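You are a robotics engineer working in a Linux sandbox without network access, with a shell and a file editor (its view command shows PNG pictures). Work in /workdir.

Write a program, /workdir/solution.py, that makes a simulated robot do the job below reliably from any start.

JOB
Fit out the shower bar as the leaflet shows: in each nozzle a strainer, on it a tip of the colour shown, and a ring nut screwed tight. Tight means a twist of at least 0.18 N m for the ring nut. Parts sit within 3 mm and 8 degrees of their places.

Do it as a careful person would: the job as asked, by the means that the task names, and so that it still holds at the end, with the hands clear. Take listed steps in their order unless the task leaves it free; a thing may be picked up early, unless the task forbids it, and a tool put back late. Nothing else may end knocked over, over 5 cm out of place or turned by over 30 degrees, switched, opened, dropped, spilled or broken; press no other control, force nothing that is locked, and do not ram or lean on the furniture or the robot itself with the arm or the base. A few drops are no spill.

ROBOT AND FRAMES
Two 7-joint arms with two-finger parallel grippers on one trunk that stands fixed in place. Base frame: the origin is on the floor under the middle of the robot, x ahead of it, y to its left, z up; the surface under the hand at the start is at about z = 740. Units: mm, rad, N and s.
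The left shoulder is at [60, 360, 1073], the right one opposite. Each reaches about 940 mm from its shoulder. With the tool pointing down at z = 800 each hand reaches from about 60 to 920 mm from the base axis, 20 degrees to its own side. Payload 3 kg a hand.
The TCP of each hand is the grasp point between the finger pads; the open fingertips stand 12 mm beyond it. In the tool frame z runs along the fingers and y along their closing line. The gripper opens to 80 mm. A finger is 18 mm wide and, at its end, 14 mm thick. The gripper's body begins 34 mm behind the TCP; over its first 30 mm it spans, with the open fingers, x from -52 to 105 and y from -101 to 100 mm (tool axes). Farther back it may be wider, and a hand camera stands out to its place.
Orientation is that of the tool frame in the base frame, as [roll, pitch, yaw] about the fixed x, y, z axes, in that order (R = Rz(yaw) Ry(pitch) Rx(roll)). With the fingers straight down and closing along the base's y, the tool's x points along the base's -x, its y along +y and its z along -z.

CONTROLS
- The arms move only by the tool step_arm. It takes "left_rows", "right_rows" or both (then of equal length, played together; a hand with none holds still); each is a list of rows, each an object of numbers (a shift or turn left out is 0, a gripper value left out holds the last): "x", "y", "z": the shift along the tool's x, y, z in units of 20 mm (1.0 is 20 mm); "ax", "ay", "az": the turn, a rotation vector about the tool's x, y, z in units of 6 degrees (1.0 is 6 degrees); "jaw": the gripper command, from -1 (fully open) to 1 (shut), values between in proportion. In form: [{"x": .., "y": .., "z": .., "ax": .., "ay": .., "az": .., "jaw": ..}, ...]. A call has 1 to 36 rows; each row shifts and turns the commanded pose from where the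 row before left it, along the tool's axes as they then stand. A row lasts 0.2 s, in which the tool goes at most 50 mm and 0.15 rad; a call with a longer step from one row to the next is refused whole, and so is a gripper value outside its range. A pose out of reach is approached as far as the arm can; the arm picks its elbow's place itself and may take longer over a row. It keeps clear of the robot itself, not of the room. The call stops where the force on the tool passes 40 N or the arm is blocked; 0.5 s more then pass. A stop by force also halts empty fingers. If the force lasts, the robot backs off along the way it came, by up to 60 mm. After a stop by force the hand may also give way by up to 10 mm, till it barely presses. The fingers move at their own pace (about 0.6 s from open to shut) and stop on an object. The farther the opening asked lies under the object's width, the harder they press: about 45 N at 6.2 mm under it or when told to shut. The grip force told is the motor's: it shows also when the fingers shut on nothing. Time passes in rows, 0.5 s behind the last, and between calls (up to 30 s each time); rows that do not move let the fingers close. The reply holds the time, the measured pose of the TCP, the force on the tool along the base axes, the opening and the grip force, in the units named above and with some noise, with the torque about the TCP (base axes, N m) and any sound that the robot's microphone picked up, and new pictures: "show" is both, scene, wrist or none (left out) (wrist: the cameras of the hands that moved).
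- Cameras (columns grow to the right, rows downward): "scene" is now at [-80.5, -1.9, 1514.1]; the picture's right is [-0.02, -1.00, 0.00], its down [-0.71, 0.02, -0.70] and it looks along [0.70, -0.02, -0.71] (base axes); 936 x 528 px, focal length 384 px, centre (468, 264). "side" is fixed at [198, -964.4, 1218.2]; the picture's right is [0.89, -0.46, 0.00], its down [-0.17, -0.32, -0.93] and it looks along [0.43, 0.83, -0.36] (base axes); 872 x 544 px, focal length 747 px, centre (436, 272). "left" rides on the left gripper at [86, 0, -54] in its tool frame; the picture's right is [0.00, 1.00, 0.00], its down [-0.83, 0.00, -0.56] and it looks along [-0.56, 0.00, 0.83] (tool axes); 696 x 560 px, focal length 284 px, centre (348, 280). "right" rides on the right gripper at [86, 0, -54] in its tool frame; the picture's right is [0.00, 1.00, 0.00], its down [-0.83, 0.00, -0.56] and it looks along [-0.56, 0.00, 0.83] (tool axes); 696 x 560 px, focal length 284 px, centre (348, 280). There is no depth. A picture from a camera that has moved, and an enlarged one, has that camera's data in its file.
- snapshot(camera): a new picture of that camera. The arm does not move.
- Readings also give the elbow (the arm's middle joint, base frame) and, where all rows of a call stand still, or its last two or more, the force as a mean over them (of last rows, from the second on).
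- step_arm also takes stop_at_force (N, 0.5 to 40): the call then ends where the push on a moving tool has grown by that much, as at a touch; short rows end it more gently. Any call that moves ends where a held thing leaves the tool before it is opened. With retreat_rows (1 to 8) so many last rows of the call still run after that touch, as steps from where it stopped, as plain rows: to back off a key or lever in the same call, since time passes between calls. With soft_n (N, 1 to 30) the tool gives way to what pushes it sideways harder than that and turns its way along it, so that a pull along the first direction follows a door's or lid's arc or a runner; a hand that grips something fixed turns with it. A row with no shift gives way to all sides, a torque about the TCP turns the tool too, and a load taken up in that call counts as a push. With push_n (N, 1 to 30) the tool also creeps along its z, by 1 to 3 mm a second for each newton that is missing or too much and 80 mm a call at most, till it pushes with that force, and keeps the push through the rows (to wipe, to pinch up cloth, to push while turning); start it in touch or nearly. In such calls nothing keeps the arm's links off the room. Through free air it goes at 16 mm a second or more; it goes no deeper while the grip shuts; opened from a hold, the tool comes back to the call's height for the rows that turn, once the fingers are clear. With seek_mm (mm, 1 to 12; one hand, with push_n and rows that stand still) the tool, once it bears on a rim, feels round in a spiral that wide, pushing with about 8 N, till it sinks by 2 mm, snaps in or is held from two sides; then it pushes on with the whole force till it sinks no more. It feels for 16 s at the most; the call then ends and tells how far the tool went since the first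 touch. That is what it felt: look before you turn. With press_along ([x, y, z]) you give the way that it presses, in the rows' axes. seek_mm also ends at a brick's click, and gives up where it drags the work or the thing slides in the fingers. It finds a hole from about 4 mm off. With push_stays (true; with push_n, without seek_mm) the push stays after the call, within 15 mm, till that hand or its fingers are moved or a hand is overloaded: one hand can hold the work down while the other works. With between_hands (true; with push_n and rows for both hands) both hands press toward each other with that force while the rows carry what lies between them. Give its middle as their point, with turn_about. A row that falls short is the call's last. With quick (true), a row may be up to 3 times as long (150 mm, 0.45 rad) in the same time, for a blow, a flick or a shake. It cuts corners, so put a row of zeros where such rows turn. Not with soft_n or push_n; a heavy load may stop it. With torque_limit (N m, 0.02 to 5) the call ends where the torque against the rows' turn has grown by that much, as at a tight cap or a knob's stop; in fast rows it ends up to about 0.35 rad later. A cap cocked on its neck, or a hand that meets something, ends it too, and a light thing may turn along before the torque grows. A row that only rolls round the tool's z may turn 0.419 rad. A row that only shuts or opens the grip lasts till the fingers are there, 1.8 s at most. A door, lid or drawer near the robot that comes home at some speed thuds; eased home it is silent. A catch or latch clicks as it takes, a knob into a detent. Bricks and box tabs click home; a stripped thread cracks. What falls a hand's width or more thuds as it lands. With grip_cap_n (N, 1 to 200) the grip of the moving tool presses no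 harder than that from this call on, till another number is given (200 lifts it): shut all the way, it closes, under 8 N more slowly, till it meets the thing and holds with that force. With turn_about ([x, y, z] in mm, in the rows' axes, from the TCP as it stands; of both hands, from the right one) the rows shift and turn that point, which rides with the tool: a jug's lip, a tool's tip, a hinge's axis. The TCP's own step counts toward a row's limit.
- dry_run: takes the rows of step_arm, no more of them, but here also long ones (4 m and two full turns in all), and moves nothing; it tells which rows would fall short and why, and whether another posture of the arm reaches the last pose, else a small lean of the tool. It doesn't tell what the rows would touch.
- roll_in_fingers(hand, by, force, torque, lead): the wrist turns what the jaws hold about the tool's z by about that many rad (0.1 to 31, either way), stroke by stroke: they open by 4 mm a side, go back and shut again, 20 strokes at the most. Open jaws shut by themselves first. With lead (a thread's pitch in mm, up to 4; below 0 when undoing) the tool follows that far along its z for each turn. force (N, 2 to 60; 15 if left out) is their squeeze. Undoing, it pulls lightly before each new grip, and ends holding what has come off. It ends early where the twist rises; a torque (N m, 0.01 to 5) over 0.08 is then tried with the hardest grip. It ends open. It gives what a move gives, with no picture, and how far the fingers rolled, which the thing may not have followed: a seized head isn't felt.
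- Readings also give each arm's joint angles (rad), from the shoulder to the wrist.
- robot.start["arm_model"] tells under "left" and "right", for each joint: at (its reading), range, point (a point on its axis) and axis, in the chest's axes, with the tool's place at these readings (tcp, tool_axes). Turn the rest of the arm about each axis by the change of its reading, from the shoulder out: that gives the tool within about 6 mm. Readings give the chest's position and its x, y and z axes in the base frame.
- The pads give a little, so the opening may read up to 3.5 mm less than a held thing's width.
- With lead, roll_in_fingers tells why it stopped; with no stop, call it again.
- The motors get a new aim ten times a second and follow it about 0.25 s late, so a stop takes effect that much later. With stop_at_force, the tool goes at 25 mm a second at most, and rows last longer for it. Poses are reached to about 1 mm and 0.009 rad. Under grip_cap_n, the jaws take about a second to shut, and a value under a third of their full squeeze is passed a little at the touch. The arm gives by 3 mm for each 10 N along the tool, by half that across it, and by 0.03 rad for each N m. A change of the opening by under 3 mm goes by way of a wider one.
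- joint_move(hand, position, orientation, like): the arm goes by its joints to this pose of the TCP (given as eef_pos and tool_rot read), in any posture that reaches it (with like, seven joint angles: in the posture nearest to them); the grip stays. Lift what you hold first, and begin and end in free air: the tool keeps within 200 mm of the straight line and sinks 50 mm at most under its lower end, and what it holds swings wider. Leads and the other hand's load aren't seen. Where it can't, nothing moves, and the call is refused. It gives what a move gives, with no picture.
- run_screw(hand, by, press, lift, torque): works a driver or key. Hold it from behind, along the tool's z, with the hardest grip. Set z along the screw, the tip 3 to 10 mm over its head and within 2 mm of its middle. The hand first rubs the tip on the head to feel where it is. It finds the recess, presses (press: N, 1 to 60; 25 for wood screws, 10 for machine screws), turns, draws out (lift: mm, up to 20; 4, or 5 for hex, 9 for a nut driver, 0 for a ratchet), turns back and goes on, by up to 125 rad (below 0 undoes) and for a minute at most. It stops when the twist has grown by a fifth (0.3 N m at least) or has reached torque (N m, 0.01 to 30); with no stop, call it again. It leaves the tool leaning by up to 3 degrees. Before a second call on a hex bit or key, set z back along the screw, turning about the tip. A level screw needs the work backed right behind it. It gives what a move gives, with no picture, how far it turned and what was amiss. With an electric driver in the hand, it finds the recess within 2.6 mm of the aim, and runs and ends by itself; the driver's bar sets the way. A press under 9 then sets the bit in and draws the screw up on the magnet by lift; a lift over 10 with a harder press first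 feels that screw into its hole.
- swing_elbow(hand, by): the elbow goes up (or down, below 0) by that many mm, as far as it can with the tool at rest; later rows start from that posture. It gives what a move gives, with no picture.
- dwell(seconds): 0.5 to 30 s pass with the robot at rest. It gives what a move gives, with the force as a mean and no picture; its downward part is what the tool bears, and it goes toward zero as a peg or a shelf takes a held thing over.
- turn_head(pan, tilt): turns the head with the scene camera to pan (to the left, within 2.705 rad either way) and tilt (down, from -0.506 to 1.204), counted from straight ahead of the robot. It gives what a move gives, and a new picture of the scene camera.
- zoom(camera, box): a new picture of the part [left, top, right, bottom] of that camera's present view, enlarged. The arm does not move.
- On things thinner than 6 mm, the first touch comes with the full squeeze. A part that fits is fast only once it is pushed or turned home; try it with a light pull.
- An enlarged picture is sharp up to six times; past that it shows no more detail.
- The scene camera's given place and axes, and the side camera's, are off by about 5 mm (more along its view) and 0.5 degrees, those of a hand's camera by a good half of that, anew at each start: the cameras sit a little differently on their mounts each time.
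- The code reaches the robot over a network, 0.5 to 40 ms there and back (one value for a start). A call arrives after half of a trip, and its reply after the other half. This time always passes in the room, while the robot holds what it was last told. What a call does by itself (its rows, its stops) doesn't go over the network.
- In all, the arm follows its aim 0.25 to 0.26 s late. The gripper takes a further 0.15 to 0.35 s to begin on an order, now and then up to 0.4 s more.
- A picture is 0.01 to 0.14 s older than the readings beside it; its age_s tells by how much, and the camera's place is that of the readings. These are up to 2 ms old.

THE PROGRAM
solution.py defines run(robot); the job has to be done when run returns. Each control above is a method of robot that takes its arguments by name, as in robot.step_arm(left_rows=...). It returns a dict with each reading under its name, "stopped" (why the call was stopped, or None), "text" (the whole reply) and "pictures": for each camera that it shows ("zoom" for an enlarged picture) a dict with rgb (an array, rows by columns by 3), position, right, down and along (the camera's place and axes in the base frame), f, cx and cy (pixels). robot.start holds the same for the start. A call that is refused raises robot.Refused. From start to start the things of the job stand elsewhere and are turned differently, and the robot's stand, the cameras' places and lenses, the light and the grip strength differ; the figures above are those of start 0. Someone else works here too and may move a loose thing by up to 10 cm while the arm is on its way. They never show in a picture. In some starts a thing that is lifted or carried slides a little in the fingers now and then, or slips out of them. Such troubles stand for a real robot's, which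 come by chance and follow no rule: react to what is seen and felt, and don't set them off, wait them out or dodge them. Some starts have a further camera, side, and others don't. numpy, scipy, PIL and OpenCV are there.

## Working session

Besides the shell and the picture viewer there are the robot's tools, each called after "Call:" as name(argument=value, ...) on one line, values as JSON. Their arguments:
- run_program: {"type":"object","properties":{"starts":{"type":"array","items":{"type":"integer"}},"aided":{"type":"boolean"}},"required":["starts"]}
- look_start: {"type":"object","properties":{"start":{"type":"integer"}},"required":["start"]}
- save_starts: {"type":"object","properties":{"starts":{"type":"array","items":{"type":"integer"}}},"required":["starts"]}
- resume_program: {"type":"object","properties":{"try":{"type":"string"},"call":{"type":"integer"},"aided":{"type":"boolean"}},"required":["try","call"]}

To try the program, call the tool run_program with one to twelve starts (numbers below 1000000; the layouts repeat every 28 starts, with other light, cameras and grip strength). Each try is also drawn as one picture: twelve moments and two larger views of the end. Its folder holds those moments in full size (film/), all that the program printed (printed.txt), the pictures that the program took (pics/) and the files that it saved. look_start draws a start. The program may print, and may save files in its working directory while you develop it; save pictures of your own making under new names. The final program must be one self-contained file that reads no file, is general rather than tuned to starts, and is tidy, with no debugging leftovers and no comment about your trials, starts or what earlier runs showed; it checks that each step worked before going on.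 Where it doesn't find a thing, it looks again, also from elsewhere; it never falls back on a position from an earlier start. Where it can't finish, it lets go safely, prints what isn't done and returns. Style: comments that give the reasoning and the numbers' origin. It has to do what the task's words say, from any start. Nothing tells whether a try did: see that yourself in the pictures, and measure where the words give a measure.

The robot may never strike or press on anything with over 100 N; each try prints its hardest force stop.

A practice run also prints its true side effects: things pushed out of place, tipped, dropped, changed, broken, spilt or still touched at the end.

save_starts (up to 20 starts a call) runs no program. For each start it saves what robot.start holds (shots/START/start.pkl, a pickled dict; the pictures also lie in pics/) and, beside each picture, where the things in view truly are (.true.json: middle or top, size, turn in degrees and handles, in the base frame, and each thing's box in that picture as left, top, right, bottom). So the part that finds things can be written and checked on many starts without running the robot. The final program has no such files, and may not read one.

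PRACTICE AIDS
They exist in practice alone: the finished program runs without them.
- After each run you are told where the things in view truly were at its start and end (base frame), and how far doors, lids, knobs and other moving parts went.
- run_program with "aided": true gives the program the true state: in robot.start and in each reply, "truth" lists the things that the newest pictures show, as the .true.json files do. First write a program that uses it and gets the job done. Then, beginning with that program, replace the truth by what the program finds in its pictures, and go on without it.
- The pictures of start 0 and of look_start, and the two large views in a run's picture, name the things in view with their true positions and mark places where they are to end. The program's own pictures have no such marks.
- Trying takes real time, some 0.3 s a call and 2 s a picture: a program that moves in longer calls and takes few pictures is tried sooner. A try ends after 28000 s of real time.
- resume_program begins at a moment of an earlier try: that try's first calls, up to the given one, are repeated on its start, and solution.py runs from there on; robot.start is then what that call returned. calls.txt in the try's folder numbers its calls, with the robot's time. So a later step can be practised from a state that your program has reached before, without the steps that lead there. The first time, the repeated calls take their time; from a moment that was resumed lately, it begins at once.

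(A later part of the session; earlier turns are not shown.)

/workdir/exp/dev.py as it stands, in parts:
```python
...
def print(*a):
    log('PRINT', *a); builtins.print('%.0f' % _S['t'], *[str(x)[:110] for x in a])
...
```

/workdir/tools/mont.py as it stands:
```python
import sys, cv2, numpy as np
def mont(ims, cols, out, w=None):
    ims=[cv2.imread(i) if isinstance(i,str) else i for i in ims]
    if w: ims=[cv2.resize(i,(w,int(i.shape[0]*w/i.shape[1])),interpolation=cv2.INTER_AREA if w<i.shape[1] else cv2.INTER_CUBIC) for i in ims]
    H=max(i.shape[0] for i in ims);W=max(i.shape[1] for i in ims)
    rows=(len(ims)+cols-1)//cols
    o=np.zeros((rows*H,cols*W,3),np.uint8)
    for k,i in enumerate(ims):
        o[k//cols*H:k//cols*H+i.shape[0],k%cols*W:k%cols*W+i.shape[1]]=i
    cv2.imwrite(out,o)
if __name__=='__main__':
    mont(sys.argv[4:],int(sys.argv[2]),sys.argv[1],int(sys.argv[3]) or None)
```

View /workdir/tmp/v.jpg

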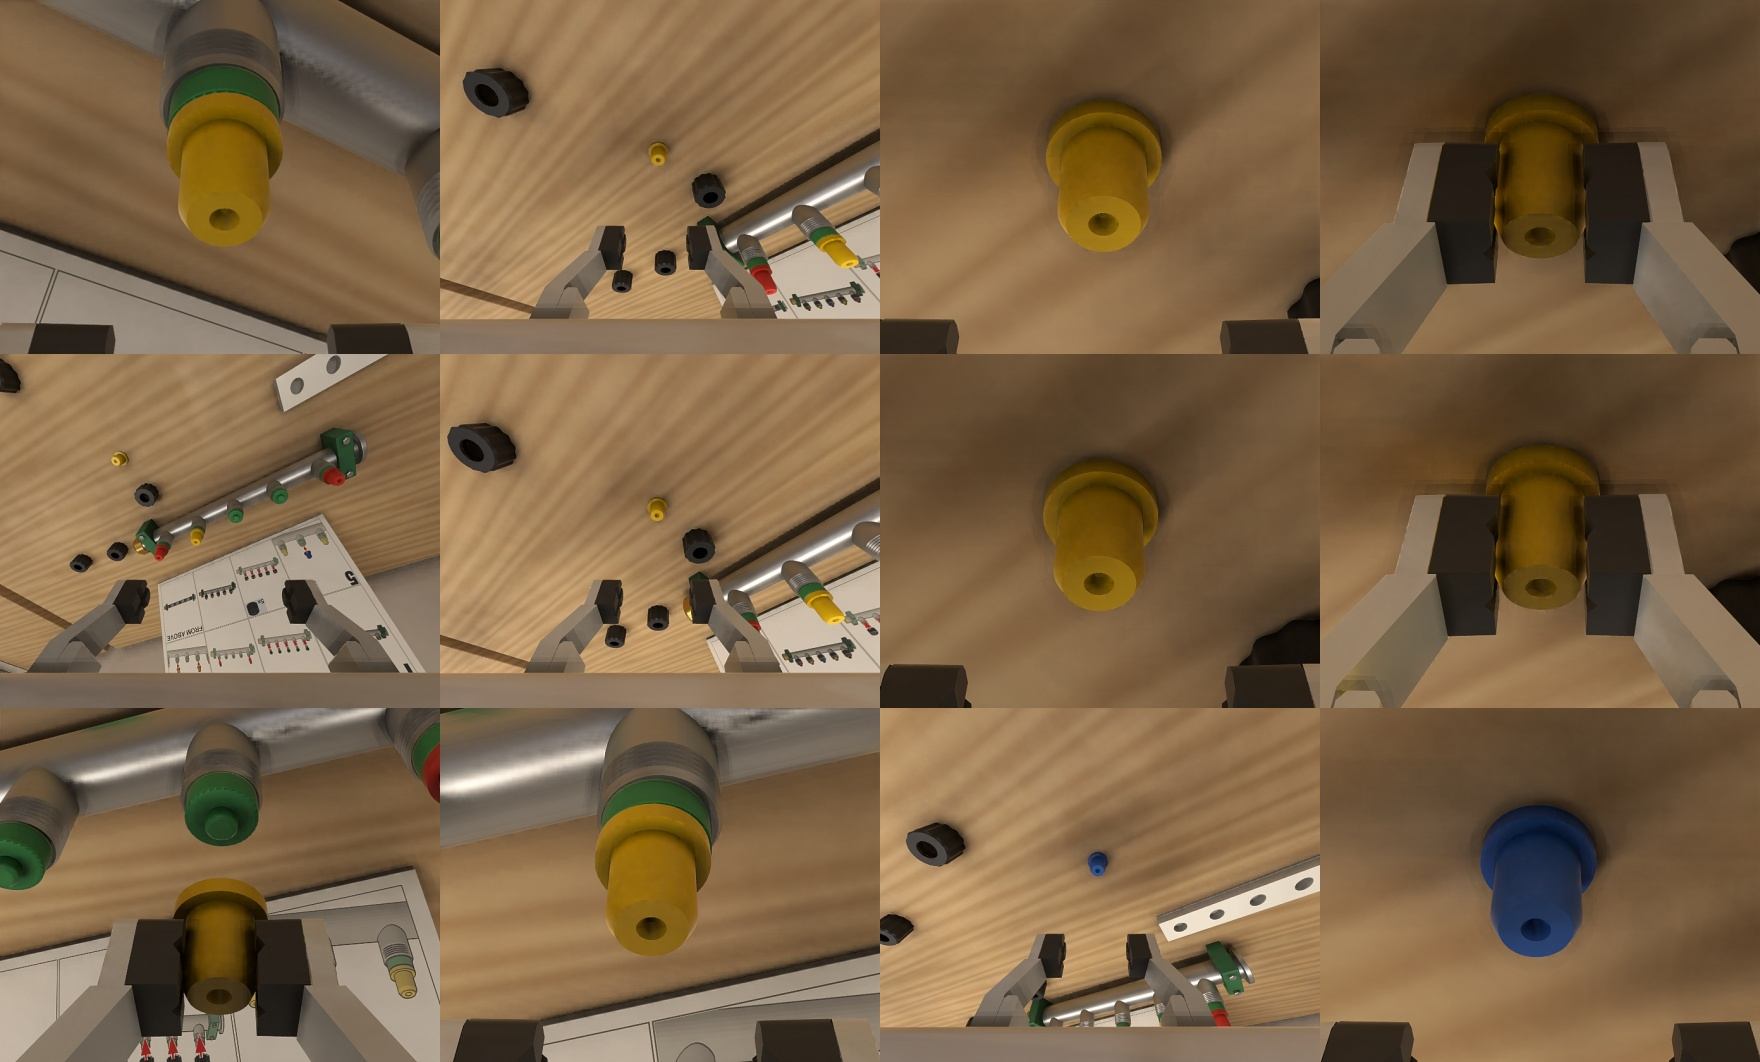

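```bash
cd /workdir && python3 - <<'E'
L=[l.split() for l in open('runs/031_start120/calls.txt')]
t0=0;out=[]
for n,t,_,name in L:
    t=float(t); 
    out.append({'step_arm':'%.1f'%(t-t0),'zoom':'\n[%s Z]'%n,'snapshot':'\n[%s S]'%n}.get(name,name+'%.1f'%(t-t0))); t0=t
print(' '.join(out))
E
```

```text
1.6 
[2 S] 1.0 0.9 
[5 S] 3.3 2.3 
[8 Z] 
[9 Z] 
[10 Z] 
[11 Z] 
[12 Z] 2.0 
[14 Z] 
[15 Z] 3.4 1.0 
[18 Z] 
[19 Z] 2.3 
[21 Z] 
[22 Z] 3.5 2.5 
[25 Z] 
[26 Z] 2.3 
[28 Z] 
[29 Z] 3.6 0.7 2.0 1.9 
[34 Z] 
[35 Z] 
[36 Z] 
[37 Z] 
[38 Z] 2.1 
[40 Z] 
[41 Z] 2.8 1.5 
[44 Z] 
[45 Z] 2.3 
[47 Z] 
[48 Z] 3.3 2.5 0.7 
[52 Z] 
[53 Z] 2.3 
[55 Z] 
[56 Z] 3.6 1.5 3.3 0.7 
[61 S] 1.6 
[63 S] 3.0 2.9 1.7 
[67 S] 2.7 0.7 3.5 0.7 
[72 Z] 3.4 0.7 
[75 Z] 9.4 2.7 
[78 S] 1.6 
[80 Z] 1.3 2.2 1.3 
[84 Z] 1.5 3.4 2.2 
[88 Z] 1.3 0.7 0.7 0.7 1.7 2.4 0.9 1.3 1.5 2.3 
[99 S] 1.6 
[101 Z] 1.3 2.1 0.7 1.7 
[106 Z] 1.4 3.0 
[109 Z] 1.4 0.7 4.5 1.1 1.3 
[115 Z] 2.3 
[117 S] 1.6 
[119 Z] 1.2 2.2 0.7 1.7 
[124 Z] 1.4 3.1 
[127 Z] 1.5 0.7 0.7 0.7 4.5 1.1 1.3 
[135 Z] 3.6 1.1 0.7 2.1 0.9 
[141 S] 1.6 
[143 Z] 1.3 2.1 0.7 0.7 1.7 
[149 Z] 1.4 1.9 2.0 
[153 Z] 1.2 0.7 4.5 1.1 1.3 
[159 Z] 2.3 
[161 S] 1.6 
[163 Z] 1.2 0.7 0.7 2.1 1.9 
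[169 Z] 1.4 2.4 1.9 
[173 Z] 1.4 0.7 4.5 1.6 1.3 
[179 Z] 3.2 1.3 
[182 S] 1.6 
[184 Z] 1.3 2.1 0.7 1.7 
[189 Z] 1.4 2.3 2.1 
[193 Z] 1.5 4.3 1.1 1.3 
[198 Z] 2.5 
[200 S] 1.5 
[202 Z] 1.3 0.7 0.7 2.1 0.7 0.7 2.1 
[210 Z] 1.4 2.1 1.1 
[214 Z] 1.5 2.1 0.9 1.3 
[219 Z] 2.8 1.1 3.3 
[223 S] 1.5 
[225 Z] 1.3 0.7 0.7 2.1 1.9 
[231 Z] 1.4 2.9 
[234 Z] 1.5 1.9 0.9 1.3 
[239 Z] 0.9 2.1 
[242 S] 1.6 
[244 Z] 1.3 2.1 1.9 
[248 Z] 1.4 3.3 
[251 Z] 1.4 0.7 2.2 1.1 1.3 
[257 Z] 3.6 0.7 0.7 2.9 2.3 1.4 
[264 S] 1.7 
[266 Z] 1.2 0.7 0.7 2.1 0.7 2.1 
[273 Z] 1.5 2.4 dwell2.0 dwell2.6 0.7 2.1 
[280 S] 0.8 2.1 
[283 S] 1.6 
[285 Z] 1.2 2.1 0.7 2.1 
[290 Z] 1.5 3.1 
[293 Z] 1.4 2.1 0.9 1.4 
[298 Z] 0.8 2.4 
[301 S] 1.5 
[303 Z] 1.3 0.8 2.1 0.7 1.9 
[309 Z] 1.4 2.5 1.1 
[313 Z] 1.5 0.7 0.7 0.7 2.3 1.1 1.3 
[321 Z] 0.9 2.8 
[324 S] 1.5 
[326 Z] 1.3 2.2 1.5 
[330 Z] 1.4 3.0 1.3 
[334 Z] 1.5 0.7 0.7 0.7 7.7 1.1 1.1 1.3 
[343 Z] 2.5 2.1 
[346 Z] 2.3 0.8 0.6 2.0 7.5 1.1 swing_elbow1.4 2.6 2.7 3.0 1.9 1.7 7.6 1.5 2.5 2.7 2.9 1.9 0.7 0.7 0.7 0.7 1.7 5.5 0.9 0.7 1.7 1.1 1.1 1.1 1.1 1.1 1.1 1.1 1.1 1.1 1.1 1.4 1.3 2.8 2.9 2.3 
[389 Z] 3.4 2.1 
[392 S] 1.6 
[394 Z] 1.3 0.7 0.7 0.7 2.1 1.5 
[401 Z] 1.4 3.5 0.7 
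[405 Z] 1.5 0.7 0.7 7.7 0.7 0.9 1.3 
[413 Z] 3.3 1.5 
[416 Z] 2.3 0.7 1.9 7.5 1.1 2.9 3.1 3.1 1.0 0.7 1.9 7.5 1.3 2.9 3.1 3.1 0.9 0.7 1.9 5.0 1.1 0.7 2.0 1.1 1.9 1.1 1.1 1.1 1.1 1.1 1.1 1.1 2.6 1.3 3.2 3.1 1.5 
[454 Z] 3.6 0.9 
[457 S] 1.6 
[459 Z] 1.3 2.1 0.7 0.7 0.7 0.7 1.7 
[467 Z] 1.4 2.9 
[470 Z] 1.4 0.7 0.7 7.8 0.9 0.9 1.3 
[478 Z] 3.1 1.9 
[481 Z] 2.3 0.7 0.7 1.9 7.5 1.1 2.5 2.7 2.9 1.9 0.7 0.7 0.8 0.7 1.7 7.5 1.1 2.5 2.7 2.9 1.9 0.7 1.7 5.2 0.9 0.7 2.2 1.1 1.1 1.1 1.1 1.1 1.1 1.1 1.1 1.4 1.3 0.7 2.8 3.0 1.9 
[523 Z] 3.4 1.1 0.8 2.9 
[528 S] 1.6 
[530 Z] 1.3 2.1 0.7 1.7 
[535 Z] 1.4 2.9 
[538 Z] 1.5 0.7 0.7 7.7 0.9 1.1 1.4 
[546 Z] 3.5 3.4 0.9 
[550 Z] 2.3 0.7 1.9 7.5 0.9 3.4 3.3 2.9 0.7 2.1 7.5 1.4 3.3 3.3 2.9 0.7 1.9 4.9 1.1 0.7 1.9 1.2 1.1 1.1 1.1 1.1 1.1 1.1 1.1 1.3 1.3 1.3 3.3 3.3 1.1 
[586 Z] 3.5 3.4 
[589 S] 1.5 
[591 Z] 1.6 3.1 
[594 Z] 3.3 1.5 
[597 Z] 4.8 3.0 
[600 Z] 3.3 1.7 
[603 Z] 2.3 
[605 S] 0.9 1.7 
[608 S] 1.6 
[610 Z] 1.3 2.1 0.7 1.5 
[615 Z] 1.5 2.7 
[618 Z] 1.5 7.7 1.1 1.1 1.3 
[624 Z] 3.5 3.3 0.7 
[628 Z] 2.3 0.7 0.7 0.7 0.7 0.8 1.8 7.6 1.1 3.3 3.3 2.9 0.7 1.7 8.3 1.8 3.3 3.3 2.9 0.7 0.7 2.0 4.4 1.2 0.7 0.7 0.7 1.3 1.1 1.1 1.1 1.1 1.1 1.1 1.1 1.1 1.1 1.9 1.1 1.1 1.2 1.1 1.1 2.2 1.3 3.3 3.3 0.9 
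[677 Z] 3.5 3.3 1.5
```

```bash
cd /workdir && sed -n 640,646p runs/031_start120/calls.txt && cat > solution.py <<'E'
def run(robot):
    print(robot.start['text'])
    print('STOPPED', robot.start['stopped'])
E
```

```text
640 958.8 s step_arm
641 959.5 s step_arm
642 961.2 s step_arm
643 969.5 s step_arm
644 971.3 s step_arm
645 974.6 s step_arm
646 977.9 s step_arm
```

Call:
resume_program(try="runs/031_start120", call=643)

```text
start 120: the program ran to its end; ended at 969 s after 0 calls; force stops 1, the hardest at 40 N; side effects: sb nut2 is still touched; picture: runs/032_start120/film.png
truly, at the start (base frame, mm): nozzle strainer middle [541.0, 193.0, 758.0], turned -113.0 degrees; nozzle tip middle [572.0, -48.0, 751.0], turned 69.0 degrees; nozzle strainer middle [677.0, 8.0, 758.0], turned -120.0 degrees; nozzle tip middle [614.0, -113.0, 751.0], turned -149.0 degrees; nozzle strainer middle [803.0, 258.0, 758.0], turned 166.0 degrees; nozzle tip middle [528.0, 124.0, 751.0], turned -64.0 degrees; nozzle strainer middle [726.0, 55.0, 758.0], turned -37.0 degrees; nozzle tip middle [817.0, -331.0, 751.0], turned -133.0 degrees; nozzle strainer middle [711.0, 382.0, 758.0], turned 72.0 degrees; nozzle tip middle [598.0, 271.0, 751.0], turned 176.0 degrees; ring nut middle [753.0, -349.0, 753.0], turned -35.0 degrees; ring nut middle [472.0, -169.0, 753.0], turned 72.0 degrees; ring nut middle [765.0, -249.0, 753.0], turned -126.0 degrees; ring nut middle [690.0, -104.0, 753.0], turned 70.0 degrees; ring nut middle [815.0, -52.0, 753.0], turned 146.0 degrees; strainer holder middle [660.0, 265.0, 747.0], turned -90.0 degrees
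truly, at the end (base frame, mm): nozzle strainer middle [770.0, 30.0, 804.0], turned -129.0 degrees; nozzle tip middle [770.0, -110.0, 828.0], turned 51.0 degrees; nozzle strainer middle [770.0, -110.0, 804.0], turned -137.0 degrees; nozzle tip middle [771.0, 100.0, 828.0], turned -128.0 degrees; nozzle strainer middle [771.0, 100.0, 804.0], turned 103.0 degrees; nozzle tip middle [770.0, 30.0, 828.0], turned -76.0 degrees; nozzle strainer middle [770.0, -40.0, 804.0], turned -8.0 degrees; nozzle tip middle [770.0, -40.0, 828.0], turned -104.0 degrees; nozzle strainer middle [770.0, 170.0, 804.0], turned 52.0 degrees; nozzle tip middle [770.0, 170.0, 828.0], turned 173.0 degrees; ring nut middle [770.0, -110.0, 812.0], turned -38.0 degrees; ring nut middle [770.0, 30.0, 812.0], turned 66.0 degrees; ring nut middle [770.0, -40.0, 813.0], turned 68.0 degrees; ring nut middle [770.0, 100.0, 812.0], turned 36.0 degrees; ring nut middle [770.0, 170.0, 812.0], turned 162.0 degrees; leaflet middle [986.0, -32.0, 873.0], turned -88.0 degrees
t: 969.5
left_eef_pos: [529.4, 482.0, 984.1]
left_tool_rot: [3.14, -0.002, 3.14]
left_wrist_force: [-0.9, 1.1, 0.7]
left_moment: [-0.02, -0.01, 0.01]
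left_gripper_width: 46.7
left_grip_force: 0.1
left_joint angles: [0.454, -0.091, -0.705, 2.393, -0.084, 0.82, -0.194]
left_elbow: [113.6, 391.4, 1390.7]
right_eef_pos: [770.2, -39.7, 821.4]
right_tool_rot: [3.14, 0.0, 1.902]
right_wrist_force: [1.1, -0.2, -1.8]
right_moment: [-0.02, 0.01, -0.04]
right_gripper_width: 36.5
right_grip_force: 12.4
right_joint angles: [0.599, 1.101, -0.305, 1.018, 0.312, 1.063, 1.541]
right_elbow: [334.1, -202.2, 1146.7]
right joints allow a turn about the tool's z of: [0.524, -5.585]
chest position: [-0.0, -0.1, 1073.1]
chest axes: [[1.0, 0.0, -0.0001], [0.0, 1.0, 0.0], [0.0001, 0.0, 1.0]]
head pan, tilt: [0.017, 0.798]
stops so far: 1, the hardest at 40 N
STOPPED None
```

```bash
cd /workdir && cat solution.py
```

```text
def run(robot):
    print(robot.start['text'])
    print('STOPPED', robot.start['stopped'])
```

Call:
resume_program(try="runs/031_start120", call=275)

```text
start 120: the program ran to its end; ended at 345 s after 0 calls; force stops 0; side effects: none; picture: runs/033_start120/film.png
truly, at the start (base frame, mm): nozzle strainer middle [541.0, 193.0, 758.0], turned -113.0 degrees; nozzle tip middle [572.0, -48.0, 751.0], turned 69.0 degrees; nozzle strainer middle [677.0, 8.0, 758.0], turned -120.0 degrees; nozzle tip middle [614.0, -113.0, 751.0], turned -149.0 degrees; nozzle strainer middle [803.0, 258.0, 758.0], turned 166.0 degrees; nozzle tip middle [528.0, 124.0, 751.0], turned -64.0 degrees; nozzle strainer middle [726.0, 55.0, 758.0], turned -37.0 degrees; nozzle tip middle [817.0, -331.0, 751.0], turned -133.0 degrees; nozzle strainer middle [711.0, 382.0, 758.0], turned 72.0 degrees; nozzle tip middle [598.0, 271.0, 751.0], turned 176.0 degrees; ring nut middle [753.0, -349.0, 753.0],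 turned -35.0 degrees; ring nut middle [472.0, -169.0, 753.0], turned 72.0 degrees; ring nut middle [765.0, -249.0, 753.0], turned -126.0 degrees; ring nut middle [690.0, -104.0, 753.0], turned 70.0 degrees; ring nut middle [815.0, -52.0, 753.0], turned 146.0 degrees; strainer holder middle [660.0, 265.0, 747.0], turned -90.0 degrees
truly, at the end (base frame, mm): nozzle strainer middle [770.0, 30.0, 804.0], turned -128.0 degrees; nozzle tip middle [770.0, -110.0, 828.0], turned 54.0 degrees; nozzle strainer middle [770.0, -110.0, 804.0], turned -135.0 degrees; nozzle tip middle [622.0, -106.0, 751.0], turned -155.0 degrees; nozzle strainer middle [769.0, 101.0, 804.0], turned 105.0 degrees; nozzle tip middle [528.0, 124.0, 751.0], turned -64.0 degrees; nozzle strainer middle [769.0, -39.0, 804.0], turned -8.0 degrees; nozzle tip middle [770.0, -39.0, 828.0], turned -104.0 degrees; nozzle strainer middle [770.0, 170.0, 804.0], turned 54.0 degrees; nozzle tip middle [769.0, 169.0, 828.0], turned 176.0 degrees; ring nut middle [753.0, -349.0, 753.0], turned -35.0 degrees; ring nut middle [472.0, -169.0, 753.0], turned 72.0 degrees; ring nut middle [765.0, -249.0, 753.0], turned -126.0 degrees; ring nut middle [690.0, -104.0, 753.0], turned 70.0 degrees; ring nut middle [429.0, 0.0, 753.0], turned 154.0 degrees; strainer holder middle [660.0, 265.0, 747.0], turned -90.0 degrees
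t: 345.2
left_eef_pos: [714.8, 30.6, 870.5]
left_tool_rot: [-3.138, 0.005, 2.711]
left_wrist_force: [0.7, 2.2, 0.3]
left_moment: [-0.2, 0.09, -0.01]
left_gripper_width: 0.0
left_grip_force: 1.4
left_joint angles: [0.236, 0.826, 0.309, 1.389, -0.274, 0.963, 0.176]
left_elbow: [333.0, 269.9, 1227.2]
right_eef_pos: [532.2, -480.3, 980.1]
right_tool_rot: [3.14, 0.0, -3.14]
right_wrist_force: [0.6, 0.9, 0.6]
right_moment: [-0.14, 0.09, -0.01]
right_gripper_width: 29.3
right_grip_force: 0.1
right_joint angles: [0.072, -0.058, -0.323, 2.389, -0.023, 0.808, -0.237]
right_elbow: [120.1, -382.2, 1393.7]
left joints allow a turn about the tool's z of: [4.014, -2.269]
chest position: [0.3, 0.9, 1072.8]
chest axes: [[1.0, 0.0002, -0.0004], [-0.0002, 1.0, -0.0009], [0.0004, 0.0009, 1.0]]
head pan, tilt: [0.017, 0.798]
heard: thud
stopped in row 10 (left hand): the held thing left the tool; the commanded pose is now the measured one
STOPPED stopped in row 10 (left hand): the held thing left the tool; the commanded pose is now the measured one
```

```bash
cd /workdir && P=runs/031_start120/pics; python3 tools/mont.py tmp/v.jpg 4 440 $P/640_zoom.png $P/644_right.png $P/646_zoom.png $P/649_zoom.png $P/652_zoom.png $P/655_zoom.png $P/658_zoom.png $P/660_right.png $P/663_right.png $P/665_zoom.png $P/670_zoom.png $P/673_zoom.png $P/680_zoom.png $P/684_zoom.png $P/734_zoom.png
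```

```text
(no output)
```

View /workdir/tmp/v.jpg

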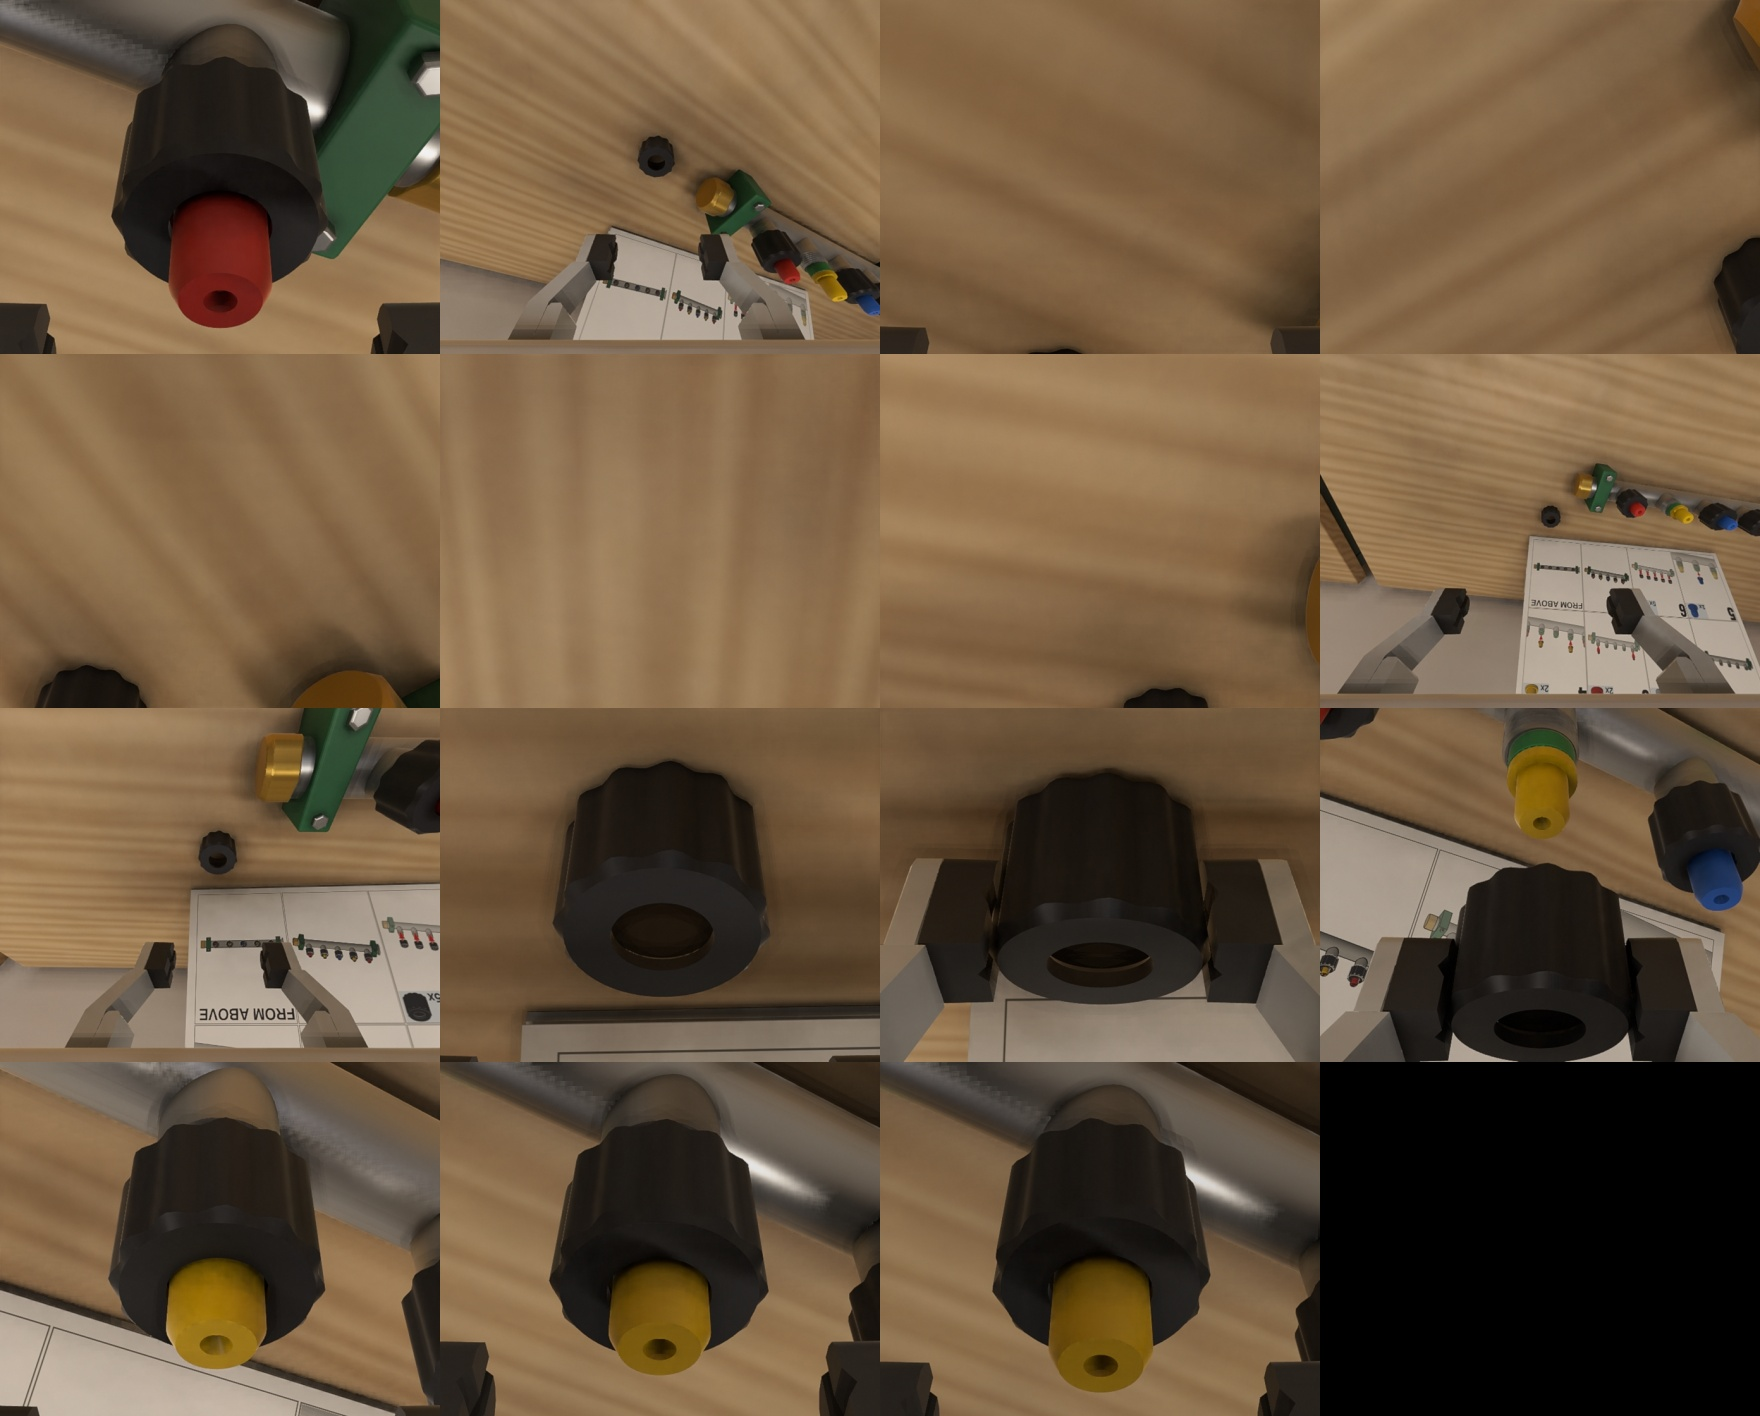

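Call:
resume_program(try="runs/031_start120", call=642)

```text
start 120: the program ran to its end; ended at 982 s after 0 calls; force stops 0; side effects: sb tip3 is still touched; picture: runs/034_start120/film.png
truly, at the start (base frame, mm): nozzle strainer middle [541.0, 193.0, 758.0], turned -113.0 degrees; nozzle tip middle [572.0, -48.0, 751.0], turned 69.0 degrees; nozzle strainer middle [677.0, 8.0, 758.0], turned -120.0 degrees; nozzle tip middle [614.0, -113.0, 751.0], turned -149.0 degrees; nozzle strainer middle [803.0, 258.0, 758.0], turned 166.0 degrees; nozzle tip middle [528.0, 124.0, 751.0], turned -64.0 degrees; nozzle strainer middle [726.0, 55.0, 758.0], turned -37.0 degrees; nozzle tip middle [817.0, -331.0, 751.0], turned -133.0 degrees; nozzle strainer middle [711.0, 382.0, 758.0], turned 72.0 degrees; nozzle tip middle [598.0, 271.0, 751.0], turned 176.0 degrees; ring nut middle [753.0, -349.0, 753.0], turned -35.0 degrees; ring nut middle [472.0, -169.0, 753.0], turned 72.0 degrees; ring nut middle [765.0, -249.0, 753.0], turned -126.0 degrees; ring nut middle [690.0, -104.0, 753.0], turned 70.0 degrees; ring nut middle [815.0, -52.0, 753.0], turned 146.0 degrees; strainer holder middle [660.0, 265.0, 747.0], turned -90.0 degrees
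truly, at the end (base frame, mm): nozzle strainer middle [771.0, 31.0, 804.0], turned -127.0 degrees; nozzle tip middle [770.0, -110.0, 828.0], turned 47.0 degrees; nozzle tip middle [679.0, 40.0, 751.0], turned -30.0 degrees; nozzle strainer middle [770.0, 100.0, 804.0], turned 103.0 degrees; nozzle tip middle [528.0, 124.0, 751.0], turned -64.0 degrees; nozzle strainer middle [769.0, -40.0, 804.0], turned -32.0 degrees; nozzle tip middle [760.0, -37.0, 830.0], turned -82.0 degrees; nozzle tip middle [769.0, 169.0, 828.0], turned 176.0 degrees; ring nut middle [770.0, -110.0, 812.0], turned -20.0 degrees; ring nut middle [472.0, -169.0, 753.0], turned 72.0 degrees; ring nut middle [828.0, -204.0, 753.0], turned -123.0 degrees; ring nut middle [690.0, -104.0, 753.0], turned 70.0 degrees; ring nut middle [429.0, 0.0, 753.0], turned 154.0 degrees; leaflet middle [986.0, -32.0, 873.0], turned -88.0 degrees; strainer holder middle [660.0, 265.0, 747.0], turned -90.0 degrees
t: 981.8
left_eef_pos: [844.1, 155.8, 943.0]
left_tool_rot: [3.097, -0.061, 1.388]
left_wrist_force: [-0.6, -0.3, 0.3]
left_mean force: [-0.02, -0.07, -0.02]
left_moment: [-0.02, -0.03, 0.01]
left_gripper_width: 47.0
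left_grip_force: 0.1
left_joint angles: [0.021, 1.426, 1.407, 0.424, -1.435, 1.607, -1.319]
left_elbow: [371.5, 273.7, 1103.7]
right_eef_pos: [757.6, -41.1, 845.3]
right_tool_rot: [3.133, -0.006, 1.36]
right_wrist_force: [0.9, 0.2, 1.8]
right_mean force: [1.45, -0.14, 1.27]
right_moment: [0.03, -0.07, -0.01]
right_gripper_width: 16.9
right_grip_force: 12.8
right_joint angles: [-0.204, 1.499, 1.407, 1.077, -1.435, 1.452, -3.643]
right_elbow: [385.6, -343.1, 1083.6]
right joints allow a turn about the tool's z of: [5.76, 0.0]
chest position: [-0.2, -0.1, 1073.1]
chest axes: [[1.0, 0.0, 0.0001], [0.0, 1.0, 0.0], [-0.0001, 0.0, 1.0]]
head pan, tilt: [0.017, 0.798]
STOPPED None
```

```bash
cd /workdir && cat src/*.py > solution.py && cmp solution.py runs/031_start120/solution.py && md5sum solution.py
```

```text
2616f7b3f9603f001e28fb4c300679b0  solution.py
```

Call:
run_program(starts=[14,15,16,17,18,19,20])

```text
start 14: the program ran to its end; ended at 618 s after 400 calls; force stops 3, the hardest at 115 N; side effects: none; picture: runs/035_start14/film.png
truly, at the start (base frame, mm): nozzle strainer middle [544.0, 182.0, 758.0], turned 144.0 degrees; nozzle tip middle [727.0, 114.0, 751.0], turned -11.0 degrees; nozzle strainer middle [598.0, 158.0, 758.0], turned -118.0 degrees; nozzle tip middle [799.0, 257.0, 751.0], turned 18.0 degrees; nozzle strainer middle [586.0, 252.0, 758.0], turned -23.0 degrees; nozzle tip middle [823.0, -185.0, 751.0], turned 47.0 degrees; nozzle strainer middle [700.0, 432.0, 758.0], turned 24.0 degrees; nozzle strainer middle [803.0, 312.0, 758.0], turned -75.0 degrees; nozzle tip middle [679.0, -112.0, 751.0], turned -48.0 degrees; ring nut middle [762.0, -233.0, 753.0], turned 107.0 degrees; ring nut middle [647.0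, 13.0, 753.0], turned 49.0 degrees; ring nut middle [621.0, -262.0, 753.0], turned 137.0 degrees; ring nut middle [552.0, -248.0, 753.0], turned -10.0 degrees; ring nut middle [731.0, 30.0, 753.0], turned -34.0 degrees; strainer holder middle [660.0, 265.0, 747.0], turned -90.0 degrees; leaflet middle [955.0, 117.0, 873.0], turned -83.0 degrees
truly, at the end (base frame, mm): nozzle strainer middle [770.0, -39.0, 804.0], turned 129.0 degrees; nozzle tip middle [769.0, 170.0, 828.0], turned 13.0 degrees; nozzle strainer middle [770.0, -110.0, 804.0], turned -147.0 degrees; nozzle tip middle [799.0, 257.0, 751.0], turned 18.0 degrees; nozzle strainer middle [770.0, 30.0, 804.0], turned -40.0 degrees; nozzle tip middle [823.0, -185.0, 751.0], turned 47.0 degrees; nozzle strainer middle [769.0, 170.0, 804.0], turned 12.0 degrees; nozzle tip middle [522.0, -89.0, 751.0], turned -177.0 degrees; nozzle strainer middle [770.0, 100.0, 804.0], turned -89.0 degrees; nozzle tip middle [747.0, -1.0, 749.0], turned -108.0 degrees; ring nut middle [762.0, -233.0, 753.0], turned 107.0 degrees; ring nut middle [647.0, 13.0, 753.0], turned 49.0 degrees; ring nut middle [621.0, -262.0, 753.0], turned 137.0 degrees; ring nut middle [552.0, -248.0, 753.0], turned -10.0 degrees; ring nut middle [731.0, 30.0, 753.0], turned -34.0 degrees; strainer holder middle [660.0, 265.0, 747.0], turned -90.0 degrees
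the yellow tip is not between the fingers
stopped in row 2 (left hand): the force on the tool passed its limit at 40 N (the readings are from after the stop); the commanded pose is now the measured one
stopped in row 8 (right hand): the held thing left the tool; the commanded pose is now the measured one
Stopping: no hand can get at a red tip
Not done (nozzles from the right): no red tip on nozzle 1, no yellow tip on nozzle 2, no yellow tip on nozzle 4, no blue tip on nozzle 3, no ring nut on nozzle 1, no ring nut on nozzle 2, no ring nut on nozzle 3, no ring nut on nozzle 4, no ring nut on nozzle 5

start 15: the program ran to its end; ended at 1171 s after 773 calls; force stops 0; side effects: none; picture: runs/035_start15/film.png
truly, at the start (base frame, mm): nozzle strainer middle [682.0, 63.0, 758.0], turned -92.0 degrees; nozzle tip middle [822.0, -55.0, 751.0], turned -62.0 degrees; nozzle strainer middle [750.0, 369.0, 758.0], turned -131.0 degrees; nozzle tip middle [703.0, -133.0, 751.0], turned 20.0 degrees; nozzle strainer middle [808.0, 254.0, 758.0], turned -166.0 degrees; nozzle tip middle [598.0, -9.0, 751.0], turned -95.0 degrees; nozzle strainer middle [823.0, 119.0, 758.0], turned 94.0 degrees; nozzle tip middle [650.0, -57.0, 751.0], turned -107.0 degrees; nozzle strainer middle [578.0, 222.0, 758.0], turned 177.0 degrees; nozzle tip middle [722.0, 169.0, 751.0], turned 95.0 degrees; ring nut middle [708.0, -36.0, 753.0], turned -116.0 degrees; ring nut middle [641.0, -169.0, 753.0], turned -135.0 degrees; ring nut middle [510.0, -87.0, 753.0], turned -21.0 degrees; ring nut middle [612.0, -331.0, 753.0], turned -149.0 degrees; ring nut middle [749.0, -223.0, 753.0], turned -86.0 degrees; strainer holder middle [660.0, 265.0, 747.0], turned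 -90.0 degrees
truly, at the end (base frame, mm): nozzle strainer middle [770.0, -109.0, 804.0], turned -110.0 degrees; nozzle tip middle [770.0, 170.0, 828.0], turned -59.0 degrees; nozzle strainer middle [770.0, 170.0, 804.0], turned -146.0 degrees; nozzle tip middle [770.0, -40.0, 828.0], turned 62.0 degrees; nozzle strainer middle [770.0, 101.0, 804.0], turned 148.0 degrees; nozzle tip middle [770.0, 30.0, 828.0], turned -107.0 degrees; nozzle strainer middle [770.0, -40.0, 804.0], turned 63.0 degrees; nozzle tip middle [769.0, 101.0, 828.0], turned -95.0 degrees; nozzle strainer middle [771.0, 30.0, 804.0], turned 157.0 degrees; nozzle tip middle [770.0, -109.0, 828.0], turned 85.0 degrees; ring nut middle [770.0, 170.0, 812.0], turned -134.0 degrees; ring nut middle [770.0, -40.0, 812.0], turned -138.0 degrees; ring nut middle [770.0, 30.0, 812.0], turned 22.0 degrees; ring nut middle [770.0, -110.0, 812.0], turned -140.0 degrees; ring nut middle [770.0, 100.0, 812.0], turned -119.0 degrees; strainer holder middle [660.0, 265.0, 747.0], turned -90.0 degrees
The shower bar is fitted out.

start 16: the program ran to its end; ended at 1553 s after 1067 calls; force stops 0; side effects: none; picture: runs/035_start16/film.png
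truly, at the start (base frame, mm): nozzle strainer middle [587.0, 42.0, 758.0], turned -86.0 degrees; nozzle tip middle [783.0, 130.0, 751.0], turned -91.0 degrees; nozzle strainer middle [787.0, 183.0, 758.0], turned -92.0 degrees; nozzle tip middle [868.0, 142.0, 751.0], turned 166.0 degrees; nozzle strainer middle [621.0, 187.0, 758.0], turned -47.0 degrees; nozzle tip middle [739.0, -547.0, 751.0], turned -139.0 degrees; nozzle strainer middle [695.0, -42.0, 758.0], turned 116.0 degrees; nozzle tip middle [777.0, -235.0, 751.0], turned -76.0 degrees; nozzle strainer middle [620.0, -135.0, 758.0], turned -57.0 degrees; nozzle tip middle [793.0, -172.0, 751.0], turned 9.0 degrees; ring nut middle [619.0, -201.0, 753.0], turned -130.0 degrees; ring nut middle [807.0, -361.0, 753.0], turned -140.0 degrees; ring nut middle [693.0, -183.0, 753.0], turned 78.0 degrees; ring nut middle [902.0, -371.0, 753.0], turned 30.0 degrees; ring nut middle [596.0, -528.0, 753.0], turned -133.0 degrees; strainer holder middle [710.0, 115.0, 747.0], turned -90.0 degrees
truly, at the end (base frame, mm): nozzle strainer middle [820.0, -119.0, 804.0], turned -107.0 degrees; nozzle tip middle [819.0, 21.0, 828.0], turned -130.0 degrees; nozzle strainer middle [821.0, -50.0, 804.0], turned -139.0 degrees; nozzle tip middle [821.0, -50.0, 828.0], turned -169.0 degrees; nozzle strainer middle [820.0, 20.0, 804.0], turned -36.0 degrees; nozzle tip middle [820.0, -119.0, 828.0], turned -112.0 degrees; nozzle strainer middle [820.0, -189.0, 804.0], turned 92.0 degrees; nozzle tip middle [821.0, -189.0, 828.0], turned -12.0 degrees; nozzle strainer middle [820.0, -260.0, 804.0], turned -73.0 degrees; nozzle tip middle [820.0, -260.0, 828.0], turned -39.0 degrees; ring nut middle [820.0, -120.0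, 812.0], turned -133.0 degrees; ring nut middle [820.0, -190.0, 812.0], turned -128.0 degrees; ring nut middle [820.0, -50.0, 812.0], turned 72.0 degrees; ring nut middle [820.0, 20.0, 812.0], turned 71.0 degrees; ring nut middle [820.0, -260.0, 812.0], turned -177.0 degrees; strainer holder middle [710.0, 115.0, 747.0], turned -90.0 degrees
Not done (nozzles from the right): nut 2 is not tight

start 17: the program ran to its end; ended at 1235 s after 809 calls; force stops 0; side effects: none; picture: runs/035_start17/film.png
truly, at the start (base frame, mm): nozzle strainer middle [742.0, 156.0, 758.0], turned -82.0 degrees; nozzle tip middle [650.0, 95.0, 751.0], turned 135.0 degrees; nozzle strainer middle [790.0, 444.0, 758.0], turned 170.0 degrees; nozzle tip middle [701.0, -42.0, 751.0], turned -86.0 degrees; nozzle strainer middle [580.0, 175.0, 758.0], turned -144.0 degrees; nozzle tip middle [875.0, -370.0, 751.0], turned -27.0 degrees; nozzle strainer middle [502.0, 191.0, 758.0], turned -102.0 degrees; nozzle tip middle [712.0, -268.0, 751.0], turned 24.0 degrees; nozzle strainer middle [800.0, 73.0, 758.0], turned 39.0 degrees; nozzle tip middle [744.0, 49.0, 751.0], turned -141.0 degrees; ring nut middle [896.0, -185.0, 753.0], turned -163.0 degrees; ring nut middle [775.0, -272.0, 753.0], turned 7.0 degrees; ring nut middle [666.0, -106.0, 753.0], turned -149.0 degrees; ring nut middle [573.0, -158.0, 753.0], turned 80.0 degrees; ring nut middle [639.0, -19.0, 753.0], turned 88.0 degrees; strainer holder middle [660.0, 265.0, 747.0], turned -90.0 degrees
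truly, at the end (base frame, mm): nozzle strainer middle [769.0, -39.0, 804.0], turned -94.0 degrees; nozzle tip middle [770.0, 171.0, 828.0], turned 147.0 degrees; nozzle strainer middle [770.0, 171.0, 804.0], turned 149.0 degrees; nozzle tip middle [770.0, 101.0, 828.0], turned -105.0 degrees; nozzle strainer middle [770.0, 31.0, 804.0], turned -165.0 degrees; nozzle tip middle [770.0, 31.0, 828.0], turned -1.0 degrees; nozzle strainer middle [770.0, 101.0, 804.0], turned -105.0 degrees; nozzle tip middle [769.0, -40.0, 828.0], turned 36.0 degrees; nozzle tip middle [770.0, -109.0, 828.0], turned -158.0 degrees; ring nut middle [770.0, 170.0, 812.0], turned -178.0 degrees; ring nut middle [770.0, -110.0, 812.0], turned 4.0 degrees; ring nut middle [770.0, 30.0, 812.0], turned -170.0 degrees; ring nut middle [770.0, -40.0, 812.0], turned 75.0 degrees; ring nut middle [770.0, 100.0, 812.0], turned 72.0 degrees; strainer holder middle [660.0, 265.0, 747.0], turned -90.0 degrees
The shower bar is fitted out.

start 18: the program ran to its end; ended at 1122 s after 730 calls; force stops 0; side effects: none; picture: runs/035_start18/film.png
truly, at the start (base frame, mm): nozzle strainer middle [799.0, 214.0, 758.0], turned -140.0 degrees; nozzle tip middle [708.0, -212.0, 751.0], turned 85.0 degrees; nozzle strainer middle [573.0, -111.0, 758.0], turned -137.0 degrees; nozzle tip middle [485.0, -151.0, 751.0], turned -126.0 degrees; nozzle strainer middle [828.0, -17.0, 758.0], turned 173.0 degrees; nozzle tip middle [735.0, -12.0, 751.0], turned -22.0 degrees; nozzle strainer middle [719.0, 145.0, 758.0], turned 42.0 degrees; nozzle tip middle [641.0, -137.0, 751.0], turned 2.0 degrees; nozzle strainer middle [497.0, -81.0, 758.0], turned 95.0 degrees; nozzle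 tip middle [500.0, 218.0, 751.0], turned 15.0 degrees; ring nut middle [657.0, -391.0, 753.0], turned -33.0 degrees; ring nut middle [760.0, -381.0, 753.0], turned 62.0 degrees; ring nut middle [849.0, -279.0, 753.0], turned 30.0 degrees; ring nut middle [701.0, -296.0, 753.0], turned 114.0 degrees; ring nut middle [841.0, -139.0, 753.0], turned -57.0 degrees; strainer holder middle [660.0, 165.0, 747.0], turned -90.0 degrees
truly, at the end (base frame, mm): nozzle strainer middle [770.0, 69.0, 804.0], turned -140.0 degrees; nozzle tip middle [770.0, -210.0, 828.0], turned 80.0 degrees; nozzle strainer middle [770.0, -141.0, 804.0], turned -155.0 degrees; nozzle tip middle [770.0, -141.0, 828.0], turned -145.0 degrees; nozzle strainer middle [770.0, -70.0, 804.0], turned 138.0 degrees; nozzle tip middle [770.0, -70.0, 828.0], turned -42.0 degrees; nozzle strainer middle [770.0, 0.0, 804.0], turned 31.0 degrees; nozzle tip middle [770.0, 0.0, 828.0], turned 14.0 degrees; nozzle strainer middle [770.0, -211.0, 804.0], turned 78.0 degrees; nozzle tip middle [770.0, 69.0, 828.0], turned 12.0 degrees; ring nut middle [770.0, -210.0, 812.0], turned -50.0 degrees; ring nut middle [770.0, -140.0, 812.0], turned 58.0 degrees; ring nut middle [770.0, 0.0, 812.0], turned 41.0 degrees; ring nut middle [770.0, -70.0, 812.0], turned 129.0 degrees; ring nut middle [770.0, 70.0, 812.0], turned -62.0 degrees; strainer holder middle [660.0, 165.0, 747.0], turned -90.0 degrees
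The shower bar is fitted out.

start 19: the program ran to its end; ended at 1438 s after 922 calls; force stops 0; side effects: none; picture: runs/035_start19/film.png
truly, at the start (base frame, mm): nozzle strainer middle [516.0, 151.0, 758.0], turned 165.0 degrees; nozzle tip middle [572.0, 2.0, 751.0], turned -75.0 degrees; nozzle strainer middle [790.0, 331.0, 758.0], turned 160.0 degrees; nozzle tip middle [569.0, 99.0, 751.0], turned -103.0 degrees; nozzle strainer middle [662.0, 111.0, 758.0], turned 128.0 degrees; nozzle tip middle [812.0, 23.0, 751.0], turned -39.0 degrees; nozzle strainer middle [585.0, -129.0, 758.0], turned 40.0 degrees; nozzle tip middle [811.0, -68.0, 751.0], turned -170.0 degrees; nozzle strainer middle [593.0, 214.0, 758.0], turned 85.0 degrees; nozzle tip middle [680.0, -115.0, 751.0], turned -134.0 degrees; ring nut middle [711.0, 24.0, 753.0], turned -50.0 degrees; ring nut middle [911.0, -211.0, 753.0], turned 162.0 degrees; ring nut middle [642.0, -30.0, 753.0], turned -60.0 degrees; ring nut middle [683.0, -328.0, 753.0], turned -120.0 degrees; ring nut middle [651.0, -260.0, 753.0], turned 105.0 degrees; strainer holder middle [660.0, 265.0, 747.0], turned -90.0 degrees
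truly, at the end (base frame, mm): nozzle strainer middle [770.0, 31.0, 804.0], turned 156.0 degrees; nozzle tip middle [770.0, 170.0, 828.0], turned -61.0 degrees; nozzle strainer middle [770.0, 170.0, 804.0], turned 142.0 degrees; nozzle tip middle [770.0, 99.0, 828.0], turned -90.0 degrees; nozzle strainer middle [769.0, -40.0, 804.0], turned 112.0 degrees; nozzle tip middle [770.0, 31.0, 828.0], turned -84.0 degrees; nozzle strainer middle [770.0, -110.0, 804.0], turned 4.0 degrees; nozzle tip middle [770.0, -40.0, 828.0], turned -178.0 degrees; nozzle strainer middle [770.0, 99.0, 804.0], turned 85.0 degrees; nozzle tip middle [770.0, -111.0, 828.0], turned -171.0 degrees; ring nut middle [770.0, 100.0, 812.0], turned -97.0 degrees; ring nut middle [770.0, 170.0, 812.0], turned 132.0 degrees; ring nut middle [770.0, 30.0, 812.0], turned -91.0 degrees; ring nut middle [770.0, -110.0, 812.0], turned -79.0 degrees; ring nut middle [770.0, -40.0, 812.0], turned 176.0 degrees; strainer holder middle [660.0, 265.0, 747.0], turned -90.0 degrees
Not done (nozzles from the right): nut 3 is not tight

start 20: the program ran to its end; ended at 1145 s after 731 calls; force stops 0; side effects: none; picture: runs/035_start20/film.png
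truly, at the start (base frame, mm): nozzle strainer middle [515.0, 170.0, 758.0], turned -111.0 degrees; nozzle tip middle [827.0, 243.0, 751.0], turned -178.0 degrees; nozzle strainer middle [668.0, -36.0, 758.0], turned -170.0 degrees; nozzle tip middle [809.0, 93.0, 751.0], turned 24.0 degrees; nozzle strainer middle [644.0, 83.0, 758.0], turned 6.0 degrees; nozzle tip middle [588.0, -46.0, 751.0], turned 7.0 degrees; nozzle strainer middle [612.0, 152.0, 758.0], turned -176.0 degrees; nozzle tip middle [717.0, 145.0, 751.0], turned 24.0 degrees; nozzle strainer middle [576.0, 335.0, 758.0], turned -94.0 degrees; nozzle tip middle [860.0, -109.0, 751.0], turned -178.0 degrees; ring nut middle [766.0, -303.0, 753.0], turned -21.0 degrees; ring nut middle [683.0, 26.0, 753.0], turned 42.0 degrees; ring nut middle [669.0, -98.0, 753.0], turned -162.0 degrees; ring nut middle [542.0, -127.0, 753.0], turned -88.0 degrees; ring nut middle [864.0, -189.0, 753.0], turned 10.0 degrees; strainer holder middle [660.0, 265.0, 747.0], turned -90.0 degrees
truly, at the end (base frame, mm): nozzle strainer middle [770.0, 100.0, 804.0], turned -100.0 degrees; nozzle tip middle [770.0, 170.0, 828.0], turned 165.0 degrees; nozzle strainer middle [770.0, -110.0, 804.0], turned 172.0 degrees; nozzle tip middle [771.0, -40.0, 828.0], turned 3.0 degrees; nozzle strainer middle [771.0, -40.0, 804.0], turned 2.0 degrees; nozzle tip middle [770.0, 31.0, 828.0], turned 19.0 degrees; nozzle strainer middle [770.0, 31.0, 804.0], turned 167.0 degrees; nozzle tip middle [769.0, 100.0, 828.0], turned -175.0 degrees; nozzle strainer middle [770.0, 170.0, 804.0], turned -110.0 degrees; nozzle tip middle [770.0, -110.0, 828.0], turned 143.0 degrees; ring nut middle [770.0, -110.0, 812.0], turned -23.0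 degrees; ring nut middle [770.0, 170.0, 812.0], turned 29.0 degrees; ring nut middle [770.0, 100.0, 812.0], turned 177.0 degrees; ring nut middle [770.0, 30.0, 812.0], turned -93.0 degrees; ring nut middle [770.0, -40.0, 812.0], turned 6.0 degrees; strainer holder middle [660.0, 265.0, 747.0], turned -90.0 degrees
stopped in row 7 (right hand): the held thing left the tool; the commanded pose is now the measured one
The shower bar is fitted out.
```

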